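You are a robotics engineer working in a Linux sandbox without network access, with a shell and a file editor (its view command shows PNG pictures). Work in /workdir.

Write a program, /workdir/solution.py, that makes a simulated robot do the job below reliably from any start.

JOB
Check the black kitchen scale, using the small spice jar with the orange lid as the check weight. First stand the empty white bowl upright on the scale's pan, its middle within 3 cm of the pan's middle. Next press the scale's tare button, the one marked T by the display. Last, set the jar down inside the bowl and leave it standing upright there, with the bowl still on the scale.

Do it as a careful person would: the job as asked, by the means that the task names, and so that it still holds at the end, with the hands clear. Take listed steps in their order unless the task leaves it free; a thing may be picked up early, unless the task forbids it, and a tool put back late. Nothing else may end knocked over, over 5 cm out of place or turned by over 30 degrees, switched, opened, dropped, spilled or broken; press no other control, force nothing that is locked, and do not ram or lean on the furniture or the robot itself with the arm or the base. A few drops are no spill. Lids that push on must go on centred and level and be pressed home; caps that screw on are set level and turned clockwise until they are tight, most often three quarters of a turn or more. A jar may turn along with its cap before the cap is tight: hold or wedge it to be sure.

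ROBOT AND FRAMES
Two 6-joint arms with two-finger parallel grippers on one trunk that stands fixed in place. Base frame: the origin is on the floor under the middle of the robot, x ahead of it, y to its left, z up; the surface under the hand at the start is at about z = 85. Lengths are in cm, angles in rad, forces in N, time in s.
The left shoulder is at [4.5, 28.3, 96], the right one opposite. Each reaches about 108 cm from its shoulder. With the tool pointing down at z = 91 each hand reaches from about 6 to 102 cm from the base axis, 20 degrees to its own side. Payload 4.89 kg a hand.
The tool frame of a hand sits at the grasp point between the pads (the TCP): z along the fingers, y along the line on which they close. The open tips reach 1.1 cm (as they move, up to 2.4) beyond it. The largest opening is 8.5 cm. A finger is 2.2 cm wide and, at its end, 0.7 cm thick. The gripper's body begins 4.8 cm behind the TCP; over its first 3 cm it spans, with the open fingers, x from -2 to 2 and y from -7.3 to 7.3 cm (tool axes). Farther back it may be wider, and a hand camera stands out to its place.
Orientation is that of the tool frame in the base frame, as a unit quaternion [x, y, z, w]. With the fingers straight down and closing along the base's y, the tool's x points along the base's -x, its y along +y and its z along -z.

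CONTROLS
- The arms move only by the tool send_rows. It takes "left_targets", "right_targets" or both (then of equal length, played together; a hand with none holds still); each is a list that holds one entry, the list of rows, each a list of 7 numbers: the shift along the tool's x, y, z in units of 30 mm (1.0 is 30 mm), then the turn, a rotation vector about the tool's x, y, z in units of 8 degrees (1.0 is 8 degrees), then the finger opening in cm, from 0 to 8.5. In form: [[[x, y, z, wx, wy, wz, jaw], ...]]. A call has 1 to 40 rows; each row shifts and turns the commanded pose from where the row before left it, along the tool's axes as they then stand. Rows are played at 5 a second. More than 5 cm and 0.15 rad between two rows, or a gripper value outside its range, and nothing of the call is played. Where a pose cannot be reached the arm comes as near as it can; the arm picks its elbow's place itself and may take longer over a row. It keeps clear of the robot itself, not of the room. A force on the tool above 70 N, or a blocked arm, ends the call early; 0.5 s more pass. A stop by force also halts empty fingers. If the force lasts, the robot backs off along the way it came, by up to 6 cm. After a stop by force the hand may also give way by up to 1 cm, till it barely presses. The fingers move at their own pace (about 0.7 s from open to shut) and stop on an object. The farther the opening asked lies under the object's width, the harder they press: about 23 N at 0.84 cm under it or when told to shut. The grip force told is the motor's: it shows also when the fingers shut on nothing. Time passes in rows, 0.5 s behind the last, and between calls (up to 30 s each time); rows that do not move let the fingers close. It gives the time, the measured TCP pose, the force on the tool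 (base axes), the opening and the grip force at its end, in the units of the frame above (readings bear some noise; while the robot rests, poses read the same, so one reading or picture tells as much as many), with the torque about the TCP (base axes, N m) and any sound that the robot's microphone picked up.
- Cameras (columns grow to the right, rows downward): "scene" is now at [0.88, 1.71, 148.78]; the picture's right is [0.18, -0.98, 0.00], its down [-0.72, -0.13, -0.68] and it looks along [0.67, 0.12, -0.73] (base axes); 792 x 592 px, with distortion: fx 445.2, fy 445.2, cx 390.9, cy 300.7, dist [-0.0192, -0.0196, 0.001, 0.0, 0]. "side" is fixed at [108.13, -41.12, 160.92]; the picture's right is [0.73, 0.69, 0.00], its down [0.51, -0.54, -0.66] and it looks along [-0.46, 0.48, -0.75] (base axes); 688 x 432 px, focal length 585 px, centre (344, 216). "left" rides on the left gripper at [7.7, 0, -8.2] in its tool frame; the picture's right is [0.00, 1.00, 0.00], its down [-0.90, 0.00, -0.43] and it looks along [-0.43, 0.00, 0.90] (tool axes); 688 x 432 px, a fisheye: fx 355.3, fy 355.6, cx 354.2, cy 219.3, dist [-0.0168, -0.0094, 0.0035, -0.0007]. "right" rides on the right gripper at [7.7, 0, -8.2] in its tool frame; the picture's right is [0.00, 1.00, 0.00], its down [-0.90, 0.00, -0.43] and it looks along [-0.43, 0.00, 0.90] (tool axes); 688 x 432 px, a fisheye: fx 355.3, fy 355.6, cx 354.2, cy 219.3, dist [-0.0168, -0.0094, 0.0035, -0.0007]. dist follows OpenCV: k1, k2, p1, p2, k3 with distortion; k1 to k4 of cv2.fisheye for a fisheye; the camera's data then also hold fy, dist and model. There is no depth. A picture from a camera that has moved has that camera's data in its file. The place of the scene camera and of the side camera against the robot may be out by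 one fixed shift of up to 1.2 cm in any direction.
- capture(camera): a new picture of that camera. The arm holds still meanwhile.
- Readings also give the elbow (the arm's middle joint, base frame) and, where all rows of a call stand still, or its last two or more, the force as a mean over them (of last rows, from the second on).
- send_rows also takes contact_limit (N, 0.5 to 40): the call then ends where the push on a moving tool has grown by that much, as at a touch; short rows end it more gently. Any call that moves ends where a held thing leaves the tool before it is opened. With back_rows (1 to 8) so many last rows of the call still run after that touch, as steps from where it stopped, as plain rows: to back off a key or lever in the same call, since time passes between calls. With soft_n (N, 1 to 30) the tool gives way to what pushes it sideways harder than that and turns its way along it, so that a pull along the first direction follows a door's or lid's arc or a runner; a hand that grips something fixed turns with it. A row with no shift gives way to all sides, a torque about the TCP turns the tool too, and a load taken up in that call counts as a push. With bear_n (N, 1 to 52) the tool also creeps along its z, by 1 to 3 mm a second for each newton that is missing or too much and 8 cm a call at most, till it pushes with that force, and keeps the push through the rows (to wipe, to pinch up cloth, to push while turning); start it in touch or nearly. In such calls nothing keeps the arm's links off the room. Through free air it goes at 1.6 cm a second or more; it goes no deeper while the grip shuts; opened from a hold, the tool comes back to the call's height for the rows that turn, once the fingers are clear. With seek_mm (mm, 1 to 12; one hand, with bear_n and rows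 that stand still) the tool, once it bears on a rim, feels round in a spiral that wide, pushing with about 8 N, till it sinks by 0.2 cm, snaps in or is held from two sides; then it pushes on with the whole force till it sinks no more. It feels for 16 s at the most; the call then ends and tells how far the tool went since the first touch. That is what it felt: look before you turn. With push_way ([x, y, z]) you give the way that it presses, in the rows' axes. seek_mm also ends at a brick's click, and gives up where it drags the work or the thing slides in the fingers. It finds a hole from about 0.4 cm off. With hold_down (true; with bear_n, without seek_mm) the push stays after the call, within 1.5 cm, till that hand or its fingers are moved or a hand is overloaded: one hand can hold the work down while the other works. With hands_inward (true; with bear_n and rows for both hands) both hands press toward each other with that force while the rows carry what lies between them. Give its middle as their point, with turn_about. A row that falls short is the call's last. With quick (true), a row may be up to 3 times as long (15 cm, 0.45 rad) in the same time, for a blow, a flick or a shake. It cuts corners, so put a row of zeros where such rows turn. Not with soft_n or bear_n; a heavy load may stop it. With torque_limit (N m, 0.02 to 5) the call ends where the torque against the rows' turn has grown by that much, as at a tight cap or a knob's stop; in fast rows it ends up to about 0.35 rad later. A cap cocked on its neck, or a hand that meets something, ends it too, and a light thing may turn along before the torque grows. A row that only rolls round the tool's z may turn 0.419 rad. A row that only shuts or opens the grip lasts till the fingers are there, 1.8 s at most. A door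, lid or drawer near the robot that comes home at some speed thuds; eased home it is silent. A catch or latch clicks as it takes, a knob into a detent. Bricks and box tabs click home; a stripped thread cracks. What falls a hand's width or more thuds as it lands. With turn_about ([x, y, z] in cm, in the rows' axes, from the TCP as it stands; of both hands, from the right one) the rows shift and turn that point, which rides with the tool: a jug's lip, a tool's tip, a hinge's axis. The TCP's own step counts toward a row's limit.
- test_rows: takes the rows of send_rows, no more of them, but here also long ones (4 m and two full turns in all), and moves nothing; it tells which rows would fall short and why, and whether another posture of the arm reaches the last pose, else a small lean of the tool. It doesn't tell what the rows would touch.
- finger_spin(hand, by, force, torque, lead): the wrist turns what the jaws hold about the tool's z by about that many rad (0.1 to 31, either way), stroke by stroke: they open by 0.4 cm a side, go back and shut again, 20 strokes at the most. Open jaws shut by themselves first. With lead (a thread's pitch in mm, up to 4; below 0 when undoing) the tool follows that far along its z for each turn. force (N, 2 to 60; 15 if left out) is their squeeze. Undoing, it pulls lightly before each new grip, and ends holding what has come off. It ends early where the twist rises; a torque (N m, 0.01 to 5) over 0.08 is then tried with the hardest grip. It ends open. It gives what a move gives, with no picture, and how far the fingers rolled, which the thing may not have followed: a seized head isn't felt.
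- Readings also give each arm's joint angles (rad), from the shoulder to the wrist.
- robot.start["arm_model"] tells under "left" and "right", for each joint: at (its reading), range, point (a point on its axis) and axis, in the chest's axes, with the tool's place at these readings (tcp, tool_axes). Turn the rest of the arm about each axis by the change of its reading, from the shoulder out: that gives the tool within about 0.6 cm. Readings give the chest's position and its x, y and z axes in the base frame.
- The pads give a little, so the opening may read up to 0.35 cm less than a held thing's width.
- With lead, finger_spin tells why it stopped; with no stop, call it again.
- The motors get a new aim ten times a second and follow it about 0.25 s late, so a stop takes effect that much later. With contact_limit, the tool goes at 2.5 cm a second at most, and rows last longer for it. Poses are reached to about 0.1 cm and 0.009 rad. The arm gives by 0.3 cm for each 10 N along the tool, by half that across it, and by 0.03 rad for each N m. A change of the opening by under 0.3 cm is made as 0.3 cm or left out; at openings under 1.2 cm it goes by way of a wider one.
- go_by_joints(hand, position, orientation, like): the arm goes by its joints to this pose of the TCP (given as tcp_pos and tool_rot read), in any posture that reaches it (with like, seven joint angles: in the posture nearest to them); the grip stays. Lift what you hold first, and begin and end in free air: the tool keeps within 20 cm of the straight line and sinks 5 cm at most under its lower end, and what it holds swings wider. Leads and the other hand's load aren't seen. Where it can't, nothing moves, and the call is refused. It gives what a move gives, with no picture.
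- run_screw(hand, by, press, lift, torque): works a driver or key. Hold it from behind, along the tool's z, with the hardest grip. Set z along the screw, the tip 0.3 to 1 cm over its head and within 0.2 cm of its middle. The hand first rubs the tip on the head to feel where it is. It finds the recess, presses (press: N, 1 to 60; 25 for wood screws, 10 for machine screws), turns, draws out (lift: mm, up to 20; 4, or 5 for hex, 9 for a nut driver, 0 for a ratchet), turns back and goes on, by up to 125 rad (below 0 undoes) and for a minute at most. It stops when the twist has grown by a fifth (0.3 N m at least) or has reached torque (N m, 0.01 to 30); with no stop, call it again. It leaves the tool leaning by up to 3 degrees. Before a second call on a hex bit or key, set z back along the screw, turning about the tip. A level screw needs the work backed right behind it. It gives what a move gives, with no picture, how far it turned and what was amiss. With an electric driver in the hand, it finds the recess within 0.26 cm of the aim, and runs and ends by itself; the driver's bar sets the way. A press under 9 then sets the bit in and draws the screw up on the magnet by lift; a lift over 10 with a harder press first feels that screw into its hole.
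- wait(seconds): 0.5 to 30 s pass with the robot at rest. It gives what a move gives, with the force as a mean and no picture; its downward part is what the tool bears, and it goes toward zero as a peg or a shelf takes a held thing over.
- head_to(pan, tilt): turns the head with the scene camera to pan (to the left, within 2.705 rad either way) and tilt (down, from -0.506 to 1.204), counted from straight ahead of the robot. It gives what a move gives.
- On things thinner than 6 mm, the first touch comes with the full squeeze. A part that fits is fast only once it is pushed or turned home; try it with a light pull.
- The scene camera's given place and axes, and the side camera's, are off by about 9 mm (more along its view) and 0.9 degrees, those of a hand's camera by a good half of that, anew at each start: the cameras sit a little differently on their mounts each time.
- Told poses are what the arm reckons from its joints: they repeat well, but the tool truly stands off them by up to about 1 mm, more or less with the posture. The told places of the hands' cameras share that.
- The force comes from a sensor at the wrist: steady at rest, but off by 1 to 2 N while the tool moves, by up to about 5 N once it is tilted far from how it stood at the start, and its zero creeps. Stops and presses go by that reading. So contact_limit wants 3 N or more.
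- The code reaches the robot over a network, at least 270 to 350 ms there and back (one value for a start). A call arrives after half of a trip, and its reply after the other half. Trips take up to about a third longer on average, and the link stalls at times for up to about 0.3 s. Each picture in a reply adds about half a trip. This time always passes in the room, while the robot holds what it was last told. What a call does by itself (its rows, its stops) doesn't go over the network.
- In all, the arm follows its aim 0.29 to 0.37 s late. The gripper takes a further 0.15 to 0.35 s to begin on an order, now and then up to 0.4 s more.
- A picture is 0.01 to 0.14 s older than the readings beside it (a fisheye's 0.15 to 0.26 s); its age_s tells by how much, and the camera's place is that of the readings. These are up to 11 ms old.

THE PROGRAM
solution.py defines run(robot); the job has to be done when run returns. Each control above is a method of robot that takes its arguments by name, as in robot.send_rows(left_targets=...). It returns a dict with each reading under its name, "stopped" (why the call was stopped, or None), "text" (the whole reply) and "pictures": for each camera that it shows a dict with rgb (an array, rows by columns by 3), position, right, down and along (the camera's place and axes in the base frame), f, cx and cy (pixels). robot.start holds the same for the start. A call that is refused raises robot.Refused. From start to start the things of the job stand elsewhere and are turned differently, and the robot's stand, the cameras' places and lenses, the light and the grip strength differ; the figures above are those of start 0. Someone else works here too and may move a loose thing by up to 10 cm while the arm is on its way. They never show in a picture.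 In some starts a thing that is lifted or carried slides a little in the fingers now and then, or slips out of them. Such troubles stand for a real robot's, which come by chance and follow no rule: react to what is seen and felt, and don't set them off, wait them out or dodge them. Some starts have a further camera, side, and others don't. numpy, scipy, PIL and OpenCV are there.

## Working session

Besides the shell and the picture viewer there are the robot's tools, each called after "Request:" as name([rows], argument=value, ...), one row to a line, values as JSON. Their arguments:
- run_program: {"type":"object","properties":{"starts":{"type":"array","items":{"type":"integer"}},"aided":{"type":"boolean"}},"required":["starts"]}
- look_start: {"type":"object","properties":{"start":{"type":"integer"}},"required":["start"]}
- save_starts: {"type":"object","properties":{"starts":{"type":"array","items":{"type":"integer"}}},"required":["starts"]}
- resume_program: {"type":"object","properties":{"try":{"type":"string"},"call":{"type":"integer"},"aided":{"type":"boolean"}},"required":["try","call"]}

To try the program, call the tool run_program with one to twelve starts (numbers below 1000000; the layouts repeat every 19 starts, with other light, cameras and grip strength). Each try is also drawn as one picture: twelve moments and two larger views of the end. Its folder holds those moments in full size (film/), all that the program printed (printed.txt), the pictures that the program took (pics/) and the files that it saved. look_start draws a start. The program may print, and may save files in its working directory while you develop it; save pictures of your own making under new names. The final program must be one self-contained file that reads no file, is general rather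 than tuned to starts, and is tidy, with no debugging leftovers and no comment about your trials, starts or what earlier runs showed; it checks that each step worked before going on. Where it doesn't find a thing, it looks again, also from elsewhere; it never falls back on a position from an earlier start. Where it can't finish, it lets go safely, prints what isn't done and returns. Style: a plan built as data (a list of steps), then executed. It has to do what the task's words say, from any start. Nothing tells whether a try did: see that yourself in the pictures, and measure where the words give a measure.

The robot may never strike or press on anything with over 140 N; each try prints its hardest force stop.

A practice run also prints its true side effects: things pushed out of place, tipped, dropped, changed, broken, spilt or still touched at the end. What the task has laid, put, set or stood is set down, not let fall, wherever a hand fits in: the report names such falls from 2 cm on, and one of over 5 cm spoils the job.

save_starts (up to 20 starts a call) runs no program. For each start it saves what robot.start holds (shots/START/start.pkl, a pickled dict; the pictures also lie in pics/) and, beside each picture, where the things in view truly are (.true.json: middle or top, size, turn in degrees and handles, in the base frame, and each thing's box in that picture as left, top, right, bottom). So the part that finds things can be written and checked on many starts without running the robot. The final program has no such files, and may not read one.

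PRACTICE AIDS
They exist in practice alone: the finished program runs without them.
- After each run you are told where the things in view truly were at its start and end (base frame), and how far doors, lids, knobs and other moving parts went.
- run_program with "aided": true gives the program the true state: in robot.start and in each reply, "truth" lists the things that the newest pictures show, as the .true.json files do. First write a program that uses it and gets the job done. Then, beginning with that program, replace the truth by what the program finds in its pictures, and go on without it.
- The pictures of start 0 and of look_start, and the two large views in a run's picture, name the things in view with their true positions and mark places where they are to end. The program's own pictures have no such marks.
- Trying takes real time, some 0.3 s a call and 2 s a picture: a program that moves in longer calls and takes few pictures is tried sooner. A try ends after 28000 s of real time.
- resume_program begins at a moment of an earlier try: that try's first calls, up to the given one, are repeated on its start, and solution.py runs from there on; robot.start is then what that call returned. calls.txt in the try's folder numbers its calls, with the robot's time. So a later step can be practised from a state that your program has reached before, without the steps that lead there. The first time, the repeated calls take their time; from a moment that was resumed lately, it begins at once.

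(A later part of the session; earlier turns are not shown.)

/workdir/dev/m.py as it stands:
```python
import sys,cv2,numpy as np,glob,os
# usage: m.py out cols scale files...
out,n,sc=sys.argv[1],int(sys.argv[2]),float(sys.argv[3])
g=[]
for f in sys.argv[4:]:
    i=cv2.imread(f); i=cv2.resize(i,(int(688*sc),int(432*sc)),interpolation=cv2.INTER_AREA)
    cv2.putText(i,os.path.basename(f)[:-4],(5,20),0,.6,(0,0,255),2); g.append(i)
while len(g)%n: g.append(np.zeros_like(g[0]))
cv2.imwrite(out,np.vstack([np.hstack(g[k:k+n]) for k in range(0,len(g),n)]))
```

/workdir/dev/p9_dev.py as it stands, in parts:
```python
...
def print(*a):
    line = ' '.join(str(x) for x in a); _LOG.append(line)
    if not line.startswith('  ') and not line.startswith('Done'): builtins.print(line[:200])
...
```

```bash
cd /workdir/dev && cat p3_job.py; cat p9_dev.py
```

```text
# ---------------------------------------------------------------- the job

TRAVEL_Z = TOP_Z + 18.5
RIM_GRIP_RADIUS, RIM_GRIP_DEPTH, RIM_OPENING = 6.95, 0.7, 4.5
JAR_GRIP_HEIGHT, JAR_OPENING = 7.2, 8.0
FINGER_TIP = 2.3


def rim_grip(middle, base_z, direction, side):
    """The pose that pinches a bowl's wall at this bearing from its middle."""
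    place = at_height(middle[:2] + RIM_GRIP_RADIUS * heading(direction), base_z + BOWL_HEIGHT - RIM_GRIP_DEPTH)
    return Pose(place, direction - side * np.pi / 2, 0.0, -side * BOWL_WALL_LEAN)


def clearance(spheres, posts):
    """The least gap between spheres (x, y, z, radius) and upright posts (x, y, radius, top)."""
    gaps = [np.hypot(np.maximum(np.hypot(*(spheres[:, :2] - (x, y)).T) - radius, 0),
                     np.maximum(spheres[:, 2] - top, 0)) - spheres[:, 3] for x, y, radius, top in posts]
    return float(np.min(gaps)) if gaps else np.inf


def crowding(gap, wanted):
    return 8 * max(0.0, 1 - gap / wanted) ** 2 + (100.0 if gap < 0.4 else 0.0)


class Job:
    """What is known of the things, and the actions and checks that the plan is made of."""

    def __init__(self, robot):
        self.robot = robot
        self.arms = [Arm(robot, hand) for hand in ("left", "right")]
        self.arm = None
        self.scale = self.bowl = self.jar = self.fruit = None

    # Room and reach

    def support_z(self, place):
        local = turned(place[:2] - self.scale[:2], -self.scale[2])
        return PAN_Z if np.all(np.abs(local) < SCALE_HALF) else TOP_Z

    def posts(self, without=None):
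        """The things that stand about, as upright posts."""
        things = (("bowl", self.bowl, BOWL_RADIUS + 0.1, BOWL_HEIGHT), ("jar", self.jar, JAR_RADIUS, JAR_HEIGHT),
                  ("fruit", self.fruit, FRUIT_RADIUS, FRUIT_HEIGHT))
        return [(*place[:2], radius, self.support_z(place) + height) for name, place, radius, height in things
                if place is not None and name != without]

    def wall_gap(self, spheres):
        """A wall may stand close behind the scale, or behind what stands farther back."""
        back = heading(self.scale[2] + np.pi / 2)
        wall = max([self.scale[:2] @ back + SCALE_HALF[1] + 7]
                   + [np.dot((x, y), back) + radius + 4 for x, y, radius, _ in self.posts()])
        return float(np.min(wall - spheres[:, :2] @ back - spheres[:, 3]))

    def cost(self, arm, pose, opening=8.5, without=None):
        """How awkward a pose is, for the arm's joints and for the room it leaves."""
        solved = arm.solve(pose)
        if solved is None:
            return np.inf
        joints, links = solved
        hand = hand_spheres(opening)
        hand[:, :3] = pose.position + hand[:, :3] @ pose.axes.T
        spheres = np.vstack([hand, links])
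        strain = 40 * max(0.0, 0.7 - joints[2]) ** 2 + 0.15 * joints[5] ** 2 + 8 * max(0.0, abs(joints[5]) - 2.3)
        return (strain + crowding(clearance(spheres, self.posts(without)), 3.5)
                + 0.3 * max(0.0, 5 - self.wall_gap(spheres)) ** 2)

    def cheapest(self, choices, what):
        """Of (cost, arm, ...) the best, keeping to the arm in use where that does about as well."""
        best = min(choices, key=lambda choice: choice[0] + (0 if choice[1] is self.arm else 6))
        if best[0] > 95:
            raise Trouble(f"there is no room or reach to {what}")
        return best[1:]

    def park(self, arm):
        outward = np.sign(arm.base[1])
        places = [at_height(arm.base[:2] + 36 * heading(outward * angle), TOP_Z + 32) for angle in (0.15, -0.15, -0.45)]
        poses = [Pose(place, arm.facing(place)) for place in places]
        arm.travel(min(poses, key=lambda pose: self.cost(arm, pose) + 0.05 * abs(pose.position[1] - outward * 50)),
                   TRAVEL_Z)

    def use(self, arm):
        """Makes an arm the working one; tells whether that is a change."""
        if arm is self.arm:
            return False
        self.park(next(other for other in self.arms if other is not arm))
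        self.arm = arm
        if not arm.calibrated:
            self.calibrate()
        return True

    # Looking

    def look(self, place, z, yaw=None, span=27.0):
        """A hand camera picture of a place, from near this yaw."""
        arm, target = self.arm, at_height(place[:2], z)
        yaw = arm.facing(target) if yaw is None else yaw
        choices = []
        for turn in np.radians([0, -25, 25, -50, 50, -80, 80, -120, 120]):
            for pitch in (0.0, 0.25, 0.5):
                pose = arm.viewpoint(target, yaw + turn, pitch, span).at_least(TRAVEL_Z)
                choices.append((self.cost(arm, pose) + 5 * abs(turn) + 8 * pitch, arm, pose))
        _, pose = self.cheapest(choices, "look from above")
        arm.jaw = 8.5
        arm.travel(pose, TRAVEL_Z)
        return arm.view()

    def spot(self, name, view, centre, reach):
        """A thing's pose as this picture shows it, with a score that is over 0.5 for a likely find."""
        if name == "scale":
            rough = search_scale(view, centre, reach)
            fine = fit_scale(view, rough.pose)
            return Found(fine.pose, (rough.score + fine.score) / 2)
        if name == "bowl":
            finds = [Found(None, 0.0)]
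            for z in (TOP_Z, PAN_Z):
                rough = search_bowl(view, centre, reach, z)
                fine = fit_bowl(view, rough.pose, z)
                if self.support_z(fine.pose) == z and distance(fine.pose, self.scale) < 42:
                    finds.append(Found(fine.pose[:2], (rough.score + fine.score) / 2 - abs(fine.pose[2] - BOWL_RADIUS) / 4))
            return max(finds, key=lambda found: found.score)
        if name == "jar":
            found = search_lid(view, centre, reach, TOP_Z + LID_MIDDLE)
            return Found(found.pose[:2], found.score - max(0.0, abs(found.pose[2] - 1) - 0.15))
        return search_fruit(view, centre, reach)

    def note(self, names, views):
        """Takes the best find of each named thing in any of the views."""
        for name in names:
            if name != "scale" and self.scale is None:
                return
            centre, reach = (np.array([60.0, 0.0]), 80) if name == "scale" else (self.scale, 42)
            best = max((self.spot(name, view, centre, reach) for view in views), key=lambda found: found.score)
            if best.score > 0.55:
                setattr(self, name, best.pose)

    def overviews(self):
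        """Fresh pictures of the whole top from one place after another."""
        yield [View(self.robot.capture(camera=name)["pictures"][name]) for name in self.robot.start["pictures"]
               if name not in ("left", "right")] + [arm.view() for arm in self.arms]
        if self.arm is not None:
            for offset, turn in (((0, -8), 0.0), ((-14, -14), 0.6), ((14, -14), -0.6), ((-14, 2), -0.4), ((14, 2), 0.4)):
                place = on_scale(self.scale, offset)
                yield [self.look(place, TOP_Z, self.arm.facing(place) + turn, span=40.0)]
        else:
            for pan in (0.0, 0.6, -0.6):
                self.robot.head_to(pan=pan, tilt=0.85)
                yield [View(self.robot.capture(camera="scene")["pictures"]["scene"])]
            for arm in self.arms:
                here = arm.pose
                inward = at_height(arm.base[:2] - here.position[:2], 0.0)
                drawn_in = here.shifted(6 * inward / np.linalg.norm(inward)).at_least(TOP_Z + 36)
                for turn in (0.0, 0.8, -0.8):
                    arm.move(drawn_in._replace(yaw=here.yaw + turn))
                    yield [arm.view()]

    def search(self, *names):
        """Looks about until the named things are found."""
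        for name in names:
            setattr(self, name, None)
        for views in self.overviews():
            self.note([name for name in names if getattr(self, name) is None], views)
            if all(getattr(self, name) is not None for name in names):
                return
        raise Trouble("not found: " + ", ".join(name for name in names if getattr(self, name) is None))

    def locate(self, name):
        """Measures a thing's pose from close by, from several sides if need be."""
        z, enough = {"scale": (PAN_Z, 0.6), "bowl": (TOP_Z + BOWL_HEIGHT, 0.65), "jar": (TOP_Z + LID_MIDDLE, 0.65)}[name]
        for attempt, turn in enumerate((0.0, 0.8, -0.8, 0.0, 1.3, -1.3)):
            if getattr(self, name) is None or (attempt == 3 and name != "scale"):
                self.search(name)
            guess = getattr(self, name)
            view = self.look(guess, z, self.arm.facing(guess) + turn, 22.0 if name == "jar" else 27.0)
            found = self.spot(name, view, guess, 14)
            self.note(["fruit"], [view])
            if found.score > enough:
                setattr(self, name, found.pose)
                if distance(found.pose, guess) < 5:
                    return view
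        raise Trouble(f"the {name} cannot be made out from close by")

    def calibrate(self):
        """Measures the working hand's camera against the scale, seen with the hand turned."""
        arm, pictures, scales = self.arm, [], []
        for turn, span in ((1.0, 30.0), (-1.0, 27.0), (0.0, 33.0), (1.7, 27.0), (-1.7, 30.0), (0.5, 27.0), (-0.5, 33.0)):
            view = self.look(self.scale, PAN_Z, arm.facing(self.scale) + turn, span)
            found = self.spot("scale", view, self.scale, 14)
            if found.score < 0.55:
                continue
            if scales and (distance(found.pose, scales[-1]) > 2.5 or abs(wrap(found.pose[2] - scales[-1][2])) > 0.1):
                pictures, scales = [], []
            self.scale = found.pose
            pictures.append(view.picture)
            scales.append(found.pose)
            if len(pictures) >= 3:
                mount, scale, misfit = fit_mount(pictures, scales)
                if misfit < 0.08:
                    arm.mount, arm.calibrated, self.scale = mount, True, scale
                    return
        if not pictures:
            self.arm = None
            self.search("scale")
            raise Trouble("the scale was not where it first seemed to be")

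    # Finding the things

    def survey(self):
        if self.scale is None:
            self.note(["scale", "bowl", "jar", "fruit"], [View(p) for p in self.robot.start["pictures"].values()])
        if self.scale is None:
            self.search("scale")
        missing = [name for name in ("bowl", "jar") if getattr(self, name) is None]
        if missing:
            self.use(min(self.arms, key=lambda arm: distance(arm.base, self.scale)))
            self.search(*missing)

    def all_found(self):
        return all(place is not None for place in (self.scale, self.bowl, self.jar))

    # The bowl

    @property
    def pan(self):
        return on_scale(self.scale, PAN)

    def carry_way(self, start, start_z, pick, put, side, lift):
        """The hand's poses while the bowl goes from its place to above the pan."""
        turn = self.unwinding(pick, put)
        return [rim_grip(start + (self.pan - start) * s, TOP_Z + lift, pick + turn * s, side)
                for s in np.linspace(0, 1, 7)]

    @staticmethod
    def unwinding(pick, put):
        return wrap(put - pick)

    def plan_bowl(self):
        """The arm, the bearings of the grip on the rim before and after, the hand's side, the lift."""
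        directions = np.radians(np.arange(0, 360, 15))
        base_z, posts = self.support_z(self.bowl), self.posts("bowl")
        lifts = {}
        for lift in (4.3, 8.5, 12.0):
            way = np.linspace(self.bowl, self.pan, 9)
            gap = min([np.min(np.hypot(*(way - (x, y)).T)) - radius - BOWL_RADIUS
                       for x, y, radius, top in posts if top > TOP_Z + lift - 1] + [np.inf])
            ends = min([min(distance(self.bowl, post), distance(self.pan, post)) - post[2] - BOWL_RADIUS
                        for post in posts] + [1.5])
            lifts[lift] = gap > ends - 0.3
        lift = next((lift for lift, free in lifts.items() if free), 12.0)
        choices = [(np.inf, None)]
        for arm in self.arms:
            for side in (1, -1):
                def both(middle, z):
                    grips = [rim_grip(middle, z, direction, side) for direction in directions]
                    costs = [self.cost(arm, grip, RIM_OPENING, "bowl") for grip in grips]
                    return np.array([cost + 0.5 * self.cost(arm, grip.backed(6).at_least(TRAVEL_Z), RIM_OPENING, "bowl")
                                     if cost < 95 else np.inf for cost, grip in zip(costs, grips)])
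                turns = np.abs(wrap(directions[None] - directions[:, None]))
                pairs = both(self.bowl, base_z)[:, None] + both(self.pan, PAN_Z)[None] + 1.5 * turns + 100 * (turns > 1.9)
                for i, j in zip(*np.unravel_index(np.argsort(pairs, None)[:6], pairs.shape)):
                    if pairs[i, j] < 95:
                        way = self.carry_way(self.bowl, base_z, directions[i], directions[j], side, lift)
                        on_the_way = max(self.cost(arm, pose, 0.5, "bowl") for pose in way)
                        choices.append((pairs[i, j] + on_the_way, arm, directions[i], directions[j], side, lift))
        return self.cheapest(choices, "carry the bowl")

    def take_bowl(self):
        """Pinches the bowl's wall, watching on the way in that the bowl is still there."""
        self.use(self.plan_bowl()[0])
        self.locate("bowl")
        arm, pick, put, side, lift = self.plan_bowl()
        if self.use(arm):
            self.locate("bowl")
        base_z = self.support_z(self.bowl)
        arm.jaw = RIM_OPENING
        arm.travel(rim_grip(self.bowl, base_z, pick, side).backed(8), TRAVEL_Z)
        for back in (4.5, 0.0, None):
            seen = self.spot("bowl", arm.view(), self.bowl, 13)
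            if seen.score < 0.35 or distance(seen.pose, self.bowl) > (1.5 if back is not None else 1.0):
                self.bowl = seen.pose if seen.score > 0.5 else self.bowl
                raise Trouble("the bowl is not where it was")
            if back is not None:
                self.bowl = seen.pose
                if arm.feel(rim_grip(self.bowl, base_z, pick, side).backed(back), 4.0, 0.5):
                    raise Trouble("a finger touched something on the way to the bowl")
        arm.grip(0.0)
        return pick, put, side, lift

    def move_bowl(self):
        pick, put, side, lift = self.take_bowl()
        arm = self.arm
        way = self.carry_way(self.bowl, None, pick, put, side, lift)
        arm.move(way[0], step=0.7)
        arm.view()
        arm.move(*way[1:], step=1.2)
        arm.view()
        self.bowl = self.pan
        arm.feel(rim_grip(self.pan, PAN_Z - 1.0, put, side), 4.0, 0.25)
        arm.view()
        arm.grip(3.5)
        arm.move(arm.pose.backed(6), step=1.0)

    def bowl_on_pan(self):
        self.locate("bowl")
        return distance(self.bowl, self.pan) < 1.5

    # The tare button

    def plan_press(self):
        button = at_height(on_scale(self.scale, BUTTON), BUTTON_Z + FINGER_TIP)
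        choices = []
        for arm in self.arms:
            for turn in np.radians(np.arange(-180, 180, 15)):
                pose = Pose(button, bearing(self.bowl - button[:2]) + turn)
                cost = self.cost(arm, pose, 0.0) + 0.5 * self.cost(arm, pose.shifted(8 * UP), 0.0)
                choices.append((cost + 2 * abs(turn), arm, pose))
        return self.cheapest(choices, "press the tare button")

    def read_display(self):
        """Whether the display shows zero; None where it cannot be read from any side."""
        front = self.scale[2] + np.pi / 2
        for turn in (0.3, -0.5, 1.0, -1.1):
            view = self.look(on_scale(self.scale, (1.5, -7.0)), PAN_Z, front + turn)
            found = fit_scale(view, self.scale)
            if found.score > 0.4:
                self.scale = found.pose
                width = display_text_width(view, found.pose)
                if width is not None:
                    return width < 3.5
        return None

    def press_tare(self):
        self.use(self.plan_press()[0])
        self.read_display()
        arm, pose = self.plan_press()
        arm.grip(0.0)
        arm.travel(pose.shifted(8 * UP), TRAVEL_Z - 4)
        arm.view()
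        arm.feel(pose.shifted(1.0 * UP), 5.0, 0.5)
        arm.feel(pose.shifted(-1.5 * UP), 12.0, 0.15)
        arm.move(pose.shifted(9 * UP), step=1.5)

    def tare_taken(self):
        return self.read_display()

    # The jar

    def plan_jar(self):
        """The arm and its poses where it takes the jar and where it stands it in the bowl."""
        floor_z = PAN_Z + BOWL_FLOOR_HEIGHT
        yaws = np.radians(np.arange(-180, 180, 15))
        choices = []
        for arm in self.arms:
            for pitch in (0.0, 0.3):
                def best(place, z, without):
                    poses = [Pose(at_height(place, z + JAR_GRIP_HEIGHT), yaw, pitch) for yaw in yaws]
                    return min(((self.cost(arm, pose, JAR_OPENING, without)
                                 + 0.5 * self.cost(arm, pose.at_least(TRAVEL_Z), JAR_OPENING, without), pose)
                                for pose in poses), key=lambda choice: choice[0])
                (take_cost, take), (put_cost, put) = best(self.jar, TOP_Z, "jar"), best(self.bowl, floor_z, "bowl")
                choices.append((take_cost + put_cost + 15 * pitch, arm, take, put))
        return self.cheapest(choices, "move the jar")

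    def take_jar(self):
        self.use(self.plan_jar()[0])
        self.locate("jar")
        arm, take, put = self.plan_jar()
        if self.use(arm):
            self.locate("jar")
        arm.jaw = JAR_OPENING
        arm.travel(take.shifted(9 * UP), TRAVEL_Z)
        for above in (5.5, 0.0, None):
            seen = self.spot("jar", arm.view(), self.jar, 13)
            if seen.score < 0.5 or distance(seen.pose, self.jar) > (1.5 if above is not None else 0.7):
                self.jar = seen.pose if seen.score > 0.5 else self.jar
                raise Trouble("the jar is not where it was")
            if above is not None:
                self.jar = seen.pose
                take = take._replace(position=at_height(self.jar, take.position[2]))
                if arm.feel(take.shifted(above * UP), 4.0, 0.5):
                    raise Trouble("a finger touched something on the way to the jar")
        arm.grip(0.0)
        if not 3.3 < arm.opening < 4.9:
            raise Trouble("the fingers did not close on the jar")
        return take, put

    def move_jar(self):
        take, put = self.take_jar()
        arm = self.arm
        z = PAN_Z + BOWL_HEIGHT + JAR_GRIP_HEIGHT + 2.0
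        arm.move(take.at_least(z), step=1.2)
        arm.view()
        arm.move(put.at_least(z), step=1.5)
        arm.view()
        self.jar = self.bowl
        arm.feel(put.shifted(1.2 * UP), 4.0, 0.5)
        arm.view()
        arm.feel(put.shifted(-1.0 * UP), 4.0, 0.15)
        arm.view()
        arm.grip(7.0)
        arm.move(arm.pose.shifted(10 * UP), step=1.2)

    def jar_in_bowl(self):
        view = self.look(self.bowl, PAN_Z + 8)
        view = self.look(self.bowl, PAN_Z + 8, self.arm.facing(self.bowl) + 1)
        return True

    def let_go(self):
        arm = self.arm
        if arm is None:
            return
        if arm.jaw < 1:
            if arm.opening > 0.05:
                arm.feel(arm.pose.shifted(-12 * UP), 4.0, 0.3)
            arm.grip(min(arm.opening + 3.0, 8.5))
        here = arm.pose
        arm.move(here.backed(5), here.backed(5).at_least(TRAVEL_Z), step=1.5)


Step = namedtuple("Step", "name act check tries")

PLAN = [
    Step("find the scale, the bowl and the jar", Job.survey, Job.all_found, 2),
    Step("stand the bowl on the pan", Job.move_bowl, Job.bowl_on_pan, 6),
    Step("press the tare button", Job.press_tare, Job.tare_taken, 4),
    Step("stand the jar in the bowl", Job.move_jar, Job.jar_in_bowl, 4),
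]


def carry_out(job, step):
    for _ in range(step.tries):
        try:
            step.act(job)
            if step.check(job):
                return True
            print(f"{step.name}: the check failed")
        except (Trouble, job.robot.Refused) as trouble:
            print(f"{step.name}: {trouble}")
            job.let_go()
    return False


def run(robot):
    job = Job(robot)
    for index, step in enumerate(PLAN):
        if not carry_out(job, step):
            print("Not done: " + "; ".join(later.name for later in PLAN[index:]))
            return
        print(f"Done: {step.name}")

# ---- practice-only tracing
_run = run
import builtins, pickle
_LOG = []; _REC = []; _CAPS = []
def print(*a):
    line = ' '.join(str(x) for x in a); _LOG.append(line)
    if not line.startswith('  ') and not line.startswith('Done'): builtins.print(line[:200])
_T = {}
class _Proxy:
    def __init__(s, robot):
        s._r = robot; s.start = robot.start; s.Refused = robot.Refused; s.n = 0; s._truth(robot.start)
    def _truth(s, r):
        for o in r.get('truth') or []:
            if 'centre' in o: _T[o['name']] = o
    def __getattr__(s, name):
        f = getattr(s._r, name)
        def call(**kw):
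            r = f(**kw); s.n += 1; s._truth(r)
            if name == 'send_rows':
                h = 'left' if 'left_targets' in kw else 'right'
                heard = [l for l in r['text'].split('\n') if l.startswith('heard')]
                print('  #%d t%.1f %s n%d cl%s' % (s.n, r['time_s'], h[0], len(kw[h + '_targets'][0]), kw.get('contact_limit', '')), r[h + '_tcp_pos'], 'F', r[h + '_force'], 'T', r[h + '_torque'], 'op', r[h + '_opening'], r[h + '_grasp_force'], 'j', r[h+'_joint angles'][3], r[h+'_joint angles'][6], heard or '', (r['stopped'] or '')[:150])
            elif name == 'capture':
                _CAPS.append(r['pictures'][kw['camera']]); _REC.append(dict(kind='cap', n=s.n, cam=kw['camera'], truth=dict(_T), job={k: getattr(_J[0], k, None) for k in ('scale', 'bowl', 'jar')} if _J else None, mount={a.hand: a.mount for a in _J[0].arms} if _J else None, pose={a.hand: tuple(a.pose) for a in _J[0].arms} if _J else None, jaw={a.hand: a.opening for a in _J[0].arms} if _J else None))
                print('  #%d cap' % s.n, kw['camera'], [(k[:6], _T[k]['centre'], _T[k]['tilt']) for k in ('cereal bowl', 'spice jar') if any(o['name'] == k for o in r.get('truth') or [])] or '')
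            return r
        return call
_N = {'scale': 'kitchen scale', 'bowl': 'cereal bowl', 'jar': 'lid', 'fruit': 'apple'}
_spot = Job.spot
def _sp(self, name, view, centre, reach, *a, **k):
    f = _spot(self, name, view, centre, reach, *a, **k)
    _REC.append(dict(kind='spot', name=name, cap=next((i for i, c in enumerate(_CAPS) if c is view.picture), None), centre=centre, reach=reach, scale=self.scale))
    if name != 'fruit':
        e = distance(f.pose, _T[_N[name]]['centre']) if _N[name] in _T and f.pose is not None else -1
        print('    spot', name, 'r%d' % reach, None if f.pose is None else np.round(f.pose, 2), 'score %.2f' % f.score, 'err %.2f' % e)
    return f
Job.spot = _sp
def _wrap(name):
    f = globals()[name]
    def g(*a, **k):
        r = f(*a, **k); print('    ' + name, [np.round(x, 3) for x in r] if isinstance(r, tuple) else r); return r
    globals()[name] = g
for _n in ('fit_mount', 'display_text_width'): _wrap(_n)
_ch = Job.cheapest
def _c(self, choices, what):
    r = _ch(self, choices, what)
    if not what.startswith('look'):
        print('    plan', what, r[0].hand, [np.round(np.hstack(x), 2) if isinstance(x, tuple) else np.round(x, 2) for x in r[1:]], 'costs', [round(float(min([c[0] for c in choices if c[1] is a] + [999])), 1) for a in self.arms])
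    return r
Job.cheapest = _c
_J = []
_ji = Job.__init__
def _j(self, robot):
    _ji(self, robot); _J.append(self)
Job.__init__ = _j
def run(robot):
    np.set_printoptions(suppress=True, linewidth=200, legacy='1.25')
    del _LOG[:], _REC[:], _CAPS[:], _J[:]; _T.clear()
    try:
        _run(_Proxy(robot))
    finally:
        open('trace.txt', 'w').write('\n'.join(_LOG) + '\n'); pickle.dump(_REC, open('rec.pkl', 'wb'))
```

```bash
cd /workdir/runs && ls; for s in 2 10; do echo == $s; grep -n "plan move the jar" 005_start$s/trace.txt | head -2; awk '/plan move the jar/{f=1} f' 005_start$s/trace.txt | cut -c1-260 | head -40; done
```

```text
002_start3
004_start0
004_start14
004_start3
005_start1
005_start10
005_start11
005_start2
005_start4
005_start5
005_start6
005_start7
005_start8
005_start9
== 2
69:    plan move the jar left [array([34.56, 41.78, 92.2 ,  0.52,  0.3 ,  0.  ]), array([53.51, 49.66, 94.8 ,  0.79,  0.3 ,  0.  ])] costs [4.6, 999.0]
73:    plan move the jar left [array([34.15, 42.2 , 92.2 ,  0.52,  0.3 ,  0.  ]), array([53.51, 49.66, 94.8 ,  0.79,  0.3 ,  0.  ])] costs [4.6, 999.0]
    plan move the jar left [array([34.56, 41.78, 92.2 ,  0.52,  0.3 ,  0.  ]), array([53.51, 49.66, 94.8 ,  0.79,  0.3 ,  0.  ])] costs [4.6, 999.0]
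  #39 t91.7 l n14 cl [34.73, 41.77, 106.96] F [0.5, -0.1, -0.2] T [0.04, 0.05, -0.01] op 8.53 0.1 j 2.164 0.005  
  #40 cap left [('cereal', [53.4, 49.6, 90.2], 0), ('spice ', [34.0, 42.1, 90.0], 0)]
    spot jar r14 [34.15 42.2 ] score 1.00 err 0.18
    plan move the jar left [array([34.15, 42.2 , 92.2 ,  0.52,  0.3 ,  0.  ]), array([53.51, 49.66, 94.8 ,  0.79,  0.3 ,  0.  ])] costs [4.6, 999.0]
  #41 t95.2 l n5 cl [34.11, 42.26, 101.25] F [-0.7, -0.1, 0.3] T [0.03, -0.09, -0.02] op 8.03 0.0 j 2.48 0.028  
  #42 cap left [('cereal', [53.4, 49.6, 90.2], 0), ('spice ', [34.0, 42.1, 90.0], 0)]
    spot jar r13 [34.3  42.27] score 1.00 err 0.34
  #43 t98.4 l n8 cl4.0 [34.28, 42.3, 97.66] F [-0.5, 0.5, 0.2] T [-0.07, -0.08, -0.06] op 8.03 0.0 j 2.567 0.033  
  #44 cap left [('cereal', [53.4, 49.6, 90.2], 0), ('spice ', [34.0, 42.1, 90.0], 0)]
    spot jar r13 [34.47 42.38] score 0.97 err 0.54
  #45 t102.2 l n11 cl4.0 [34.47, 42.4, 92.22] F [-0.5, 0.3, -0.1] T [0.0, -0.1, -0.04] op 8.03 0.0 j 2.691 0.021  
  #46 cap left [('cereal', [53.4, 49.6, 90.2], 0), ('spice ', [34.0, 42.1, 90.0], 0)]
    spot jar r13 [34.4  42.41] score 0.72 err 0.51
  #47 t105.4 l n3 cl [34.47, 42.41, 92.24] F [-0.6, 0.2, 0.5] T [0.02, -0.11, -0.04] op 4.23 37.7 j 2.691 0.023  
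  #48 t108.2 l n9 cl [34.44, 42.37, 102.72] F [-0.6, 0.0, -1.4] T [0.02, -0.13, -0.04] op 3.89 39.1 j 2.442 0.021  
  #49 cap left [('cereal', [53.4, 49.6, 90.2], 0), ('spice ', [33.8, 42.2, 97.3], 2)]
  #50 t112.9 l n14 cl [53.47, 49.75, 102.78] F [-1.2, -0.2, -0.7] T [0.02, -0.13, -0.05] op 3.83 37.7 j 2.093 0.386  
  #51 cap left [('cereal', [61.2, 52.5, 90.2], 4), ('spice ', [52.7, 49.3, 97.4], 3)]
  #52 t117.0 l n14 cl4.0 [53.56, 49.6, 97.26] F [-0.5, 0.2, 1.2] T [-0.03, -0.07, -0.04] op 3.83 38.4 j 2.185 0.389  stopped in row 14 (left hand): the force on the tool changed by as much as was asked; the commanded pose now lies on the row's line, as far alo
  #53 cap left [('cereal', [64.2, 52.6, 89.8], 43), ('spice ', [52.8, 49.1, 91.9], 3)]
  #54 t119.1 l n24 cl4.0 [53.55, 49.59, 97.26] F [-0.7, 0.3, 1.0] T [0.0, -0.13, -0.06] op 3.83 37.9 j 2.185 0.389  stopped in row 4 (left hand): the force on the tool changed by as much as was asked; the commanded pose now lies on the row's line, as far along
  #55 cap left [('cereal', [63.6, 52.6, 89.6], 27), ('spice ', [52.8, 49.1, 91.9], 3)]
  #56 t121.8 l n3 cl [53.55, 49.59, 97.26] F [-0.4, -0.1, 0.2] T [0.03, -0.07, -0.04] op 7.05 0.1 j 2.185 0.389  
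  #57 t124.7 l n9 cl [53.5, 49.58, 107.22] F [-0.4, -0.1, 0.0] T [0.05, -0.09, -0.04] op 7.05 0.0 j 2.002 0.391  
  #58 t127.4 l n6 cl [48.32, 47.23, 111.18] F [-0.3, 0.5, -0.3] T [-0.05, -0.07, -0.06] op 8.53 0.0 j 2.014 -0.003  
  #59 cap left [('cereal', [63.6, 52.6, 89.6], 27), ('spice ', [52.6, 49.1, 91.8], 0)]
  #60 t131.2 l n11 cl [52.84, 43.92, 111.18] F [-0.4, 0.1, 0.7] T [-0.02, -0.07, -0.02] op 8.53 0.2 j 1.791 1.229  
  #61 cap left [('cereal', [63.6, 52.6, 89.6], 27), ('spice ', [52.6, 49.1, 91.8], 0)]
Done: stand the jar in the bowl
== 10
69:    plan move the jar right [array([58.82,  7.94, 92.2 , -0.52,  0.  ,  0.  ]), array([69.36,  2.54, 94.8 ,  0.52,  0.  ,  0.  ])] costs [4.6, 0.3]
73:    plan move the jar right [array([58.08,  8.62, 92.2 , -0.26,  0.  ,  0.  ]), array([69.36,  2.54, 94.8 ,  0.52,  0.  ,  0.  ])] costs [4.5, 0.2]
    plan move the jar right [array([58.82,  7.94, 92.2 , -0.52,  0.  ,  0.  ]), array([69.36,  2.54, 94.8 ,  0.52,  0.  ,  0.  ])] costs [4.6, 0.3]
  #39 t84.2 r n8 cl [59.0, 8.21, 106.96] F [-0.2, -0.5, -0.5] T [0.08, -0.01, 0.0] op 8.53 0.1 j 1.033 0.003  
  #40 cap right [('cereal', [69.4, 2.7, 90.2], 0), ('spice ', [58.1, 8.7, 90.0], 0)]
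    spot jar r14 [58.08  8.62] score 1.00 err 0.08
    plan move the jar right [array([58.08,  8.62, 92.2 , -0.26,  0.  ,  0.  ]), array([69.36,  2.54, 94.8 ,  0.52,  0.  ,  0.  ])] costs [4.5, 0.2]
  #41 t88.1 r n9 cl [58.1, 8.61, 101.25] F [0.0, -0.4, 0.2] T [0.05, 0.0, 0.0] op 8.04 0.1 j 1.173 0.845  
  #42 cap right [('cereal', [69.4, 2.7, 90.2], 0), ('spice ', [58.1, 8.7, 90.0], 0)]
    spot jar r13 [58.22  8.52] score 1.00 err 0.21
  #43 t91.2 r n8 cl4.0 [58.25, 8.47, 97.75] F [0.2, -0.4, -0.1] T [0.05, 0.03, -0.01] op 8.04 0.1 j 1.234 0.841  
  #44 cap right [('cereal', [69.4, 2.7, 90.2], 0), ('spice ', [58.1, 8.7, 90.0], 0)]
    spot jar r13 [58.34  8.54] score 1.00 err 0.29
  #45 t95.1 r n12 cl4.0 [58.37, 8.59, 92.16] F [0.0, -0.7, 0.0] T [0.09, 0.0, -0.01] op 8.04 0.1 j 1.312 0.852  
  #46 cap right [('cereal', [69.4, 2.7, 90.2], 0), ('spice ', [58.1, 8.7, 90.0], 0)]
    spot jar r13 [58.57  8.51] score 0.97 err 0.50
  #47 t98.4 r n3 cl [58.37, 8.6, 92.19] F [0.1, -0.3, 0.4] T [0.04, -0.01, -0.02] op 4.2 35.8 j 1.312 0.852  
  #48 t101.2 r n9 cl [58.35, 8.53, 102.85] F [-0.2, -0.2, -0.8] T [0.03, -0.05, -0.03] op 3.84 1.7 j 1.136 0.84 ['heard: thud'] 
  #49 cap right [('cereal', [69.4, 2.7, 90.2], 0), ('spice ', [58.6, 15.1, 89.6], 50)]
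  #50 t102.5 r n9 cl [58.55, 8.38, 102.85] F [0.2, 0.0, -0.4] T [0.0, 0.01, -0.03] op 0.0 28.9 j 1.134 0.826  stopped in row 1 (right hand): the held thing left the tool; the commanded pose is now the measured one
stand the jar in the bowl: stopped in row 1 (right hand): the held thing left the tool; the commanded pose is now the measured one
  #51 t104.5 r n3 cl [58.55, 8.38, 102.84] F [0.1, -0.1, -0.3] T [0.02, 0.0, -0.02] op 3.0 0.0 j 1.134 0.826 ['heard: crash, thud'] 
  #52 t106.4 r n5 cl [58.53, 8.39, 107.85] F [-0.2, -0.1, -0.3] T [0.01, -0.03, -0.05] op 3.0 0.0 j 1.019 0.826  
    plan move the jar right [array([58.34,  8.54, 92.2 , -0.26,  0.  ,  0.  ]), array([69.36,  2.54, 94.8 ,  0.52,  0.  ,  0.  ])] costs [4.5, 0.2]
  #53 t110.0 r n9 cl [58.5, 8.82, 107.0] F [0.1, -0.1, 0.0] T [0.01, 0.01, -0.01] op 8.48 0.0 j 1.031 -0.002  
  #54 cap right [('cereal', [69.4, 2.7, 90.2], 0), ('spice ', [-1033.0, -2199.6, -5998.0], 66)]
    spot jar r14 [60.57 19.72] score 0.51 err 13.58
  #55 t113.3 r n9 cl [58.18, 8.84, 107.04] F [0.3, -0.4, -0.4] T [0.06, 0.05, -0.01] op 8.48 0.1 j 1.04 -0.799  
  #56 cap right [('cereal', [69.4, 2.7, 90.2], 0), ('spice ', [-1033.0, -2199.6, -5998.0], 66)]
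    spot jar r14 [61.42 19.1 ] score 0.55 err 14.42
  #57 t118.0 r n16 cl [58.65, 8.69, 106.99] F [0.0, -0.3, -0.5] T [0.06, -0.01, 0.01] op 8.48 0.0 j 1.028 0.808  
  #58 cap right [('cereal', [69.4, 2.7, 90.2], 0), ('spice ', [-1033.0, -2199.6, -5998.0], 66)]
    spot jar r14 [60.41 20.72] score 0.57 err 13.51
  #59 cap scene [('cereal', [69.4, 2.7, 90.2], 0), ('spice ', [-1033.0, -2199.6, -5998.0], 66)]
  #60 cap side [('cereal', [69.4, 2.7, 90.2], 0), ('spice ', [-1033.0, -2199.6, -5998.0], 66)]
  #61 cap left [('cereal', [69.4, 2.7, 90.2], 0), ('spice ', [-1033.0, -2199.6, -5998.0], 66)]
  #62 cap right [('cereal', [69.4, 2.7, 90.2], 0), ('spice ', [-1033.0, -2199.6, -5998.0], 66)]
    spot jar r42 [59.54 20.13] score 0.48 err 12.58
    spot jar r42 [63.48 20.07] score 0.53 err 16.51
    spot jar r42 [59.92 23.46] score 0.51 err 13.63
    spot jar r42 [ 70.73 -19.77] score 0.45 err 45.54
  #63 t123.5 r n8 cl [57.29, -7.2, 114.51] F [-0.2, -0.3, -0.2] T [0.04, -0.04, -0.01] op 8.48 0.1 j 1.257 -0.002  
```

```bash
cd /workdir/runs && python3 - <<'E'
import json
print(open('../shots/2/pics/000_side.true.json').read()[:3000] if __import__('os').path.exists('../shots/2/pics/000_side.true.json') else open('../shots/2/pics/000_left.true.json').read()[:3000])
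E
ls 005_start2 005_start2/pics | head -70; cat 005_start2/printed.txt | head; head -5 005_start2/calls.txt
```

```text
{"time_s": 0.0, "things": [{"name": "cereal bowl", "centre": [72.6, 47.0, 88.4], "size": [15.0, 14.8, 6.8], "yaw": 98.0, "tilt": 0, "foot_top_z": [85.0, 91.8], "box": [87, 182, 179, 261]}, {"name": "kitchen scale pan", "top": [53.0, 48.3, 86.8], "size": [14.6, 14.0], "yaw": 0.0}, {"name": "kitchen scale tare button", "centre": [58.5, 37.9, 86.9], "handles": [[58.5, 37.9, 87.1]], "moves": "slides", "axis": [0.0, 0.0, -1.0], "now": -0.0, "shut_open": [0.0, 0.2], "box": [240, 251, 252, 260]}, {"name": "spice jar", "centre": [34.0, 42.1, 90.0], "size": [4.3, 4.3, 10.0], "yaw": -96.0, "tilt": 0, "foot_top_z": [85.0, 95.0], "box": [315, 344, 351, 397]}, {"name": "cereal bowl", "top": [72.6, 47.0, 85.8], "size": [5.4, 5.4], "yaw": 98.0}, {"name": "lid", "centre": [34.0, 42.1, 94.4], "size": [3.9, 3.9, 1.8], "yaw": -96.0, "tilt": 0, "foot_top_z": [93.5, 95.3], "box": [316, 320, 349, 356]}, {"name": "apple", "centre": [33.0, 56.5, 88.3], "size": [7.5, 7.5, 6.5], "yaw": -90.0, "tilt": 0, "foot_top_z": [85.0, 91.5], "box": [211, 412, 272, 432]}, {"name": "kitchen scale", "centre": [53.0, 46.5, 85.9], "size": [17.0, 22.0, 1.8], "yaw": 0.0, "tilt": 0, "foot_top_z": [85.0, 86.8], "box": [122, 243, 313, 390]}]}
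005_start2:
calls.txt
film
film.png
pics
printed.txt
rec.pkl
solution.py
trace.txt

005_start2/pics:
000_left.json
000_left.png
000_right.json
000_right.png
000_scene.json
000_scene.png
000_side.json
000_side.png
001_left.json
001_left.png
002_right.json
002_right.png
006_left.json
006_left.png
009_left.json
009_left.png
011_left.json
011_left.png
014_left.json
014_left.png
017_left.json
017_left.png
019_left.json
019_left.png
022_left.json
022_left.png
026_left.json
026_left.png
029_left.json
029_left.png
031_left.json
031_left.png
037_left.json
037_left.png
040_left.json
040_left.png
044_left.json
044_left.png
050_left.json
050_left.png
053_left.json
053_left.png
055_left.json
055_left.png
058_left.json
058_left.png
060_left.json
060_left.png
064_left.json
064_left.png
067_left.json
067_left.png
069_left.json
069_left.png
072_left.json
072_left.png
077_left.json
077_left.png
079_left.json
1 0.2 s capture
2 0.8 s capture
3 10.2 s send_rows
4 14.1 s send_rows
5 14.4 s capture
```

```bash
cd /workdir/runs && python3 ../dev/m.py /tmp/a.png 2 1.0 005_start2/pics/0{55,58,60,64,67,69}_left.png; ls 005_start10/pics | tr '\n' ' '
```

```text
000_left.json 000_left.png 000_right.json 000_right.png 000_scene.json 000_scene.png 000_side.json 000_side.png 001_left.json 001_left.png 002_right.json 002_right.png 006_right.json 006_right.png 009_right.json 009_right.png 011_right.json 011_right.png 014_right.json 014_right.png 016_right.json 016_right.png 019_right.json 019_right.png 021_right.json 021_right.png 025_right.json 025_right.png 028_right.json 028_right.png 030_right.json 030_right.png 036_right.json 036_right.png 038_right.json 038_right.png 042_right.json 042_right.png 049_right.json 049_right.png 052_right.json 052_right.png 054_right.json 054_right.png 057_right.json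 057_right.png 059_right.json 059_right.png 063_right.json 063_right.png 070_right.json 070_right.png 072_right.json 072_right.png 075_right.json 075_right.png 076_scene.json 076_scene.png 077_side.json 077_side.png 078_left.json 078_left.png 079_right.json 079_right.png 081_right.json 081_right.png 084_right.json 084_right.png 086_right.json 086_right.png 089_right.json 089_right.png 091_right.json 091_right.png 
```

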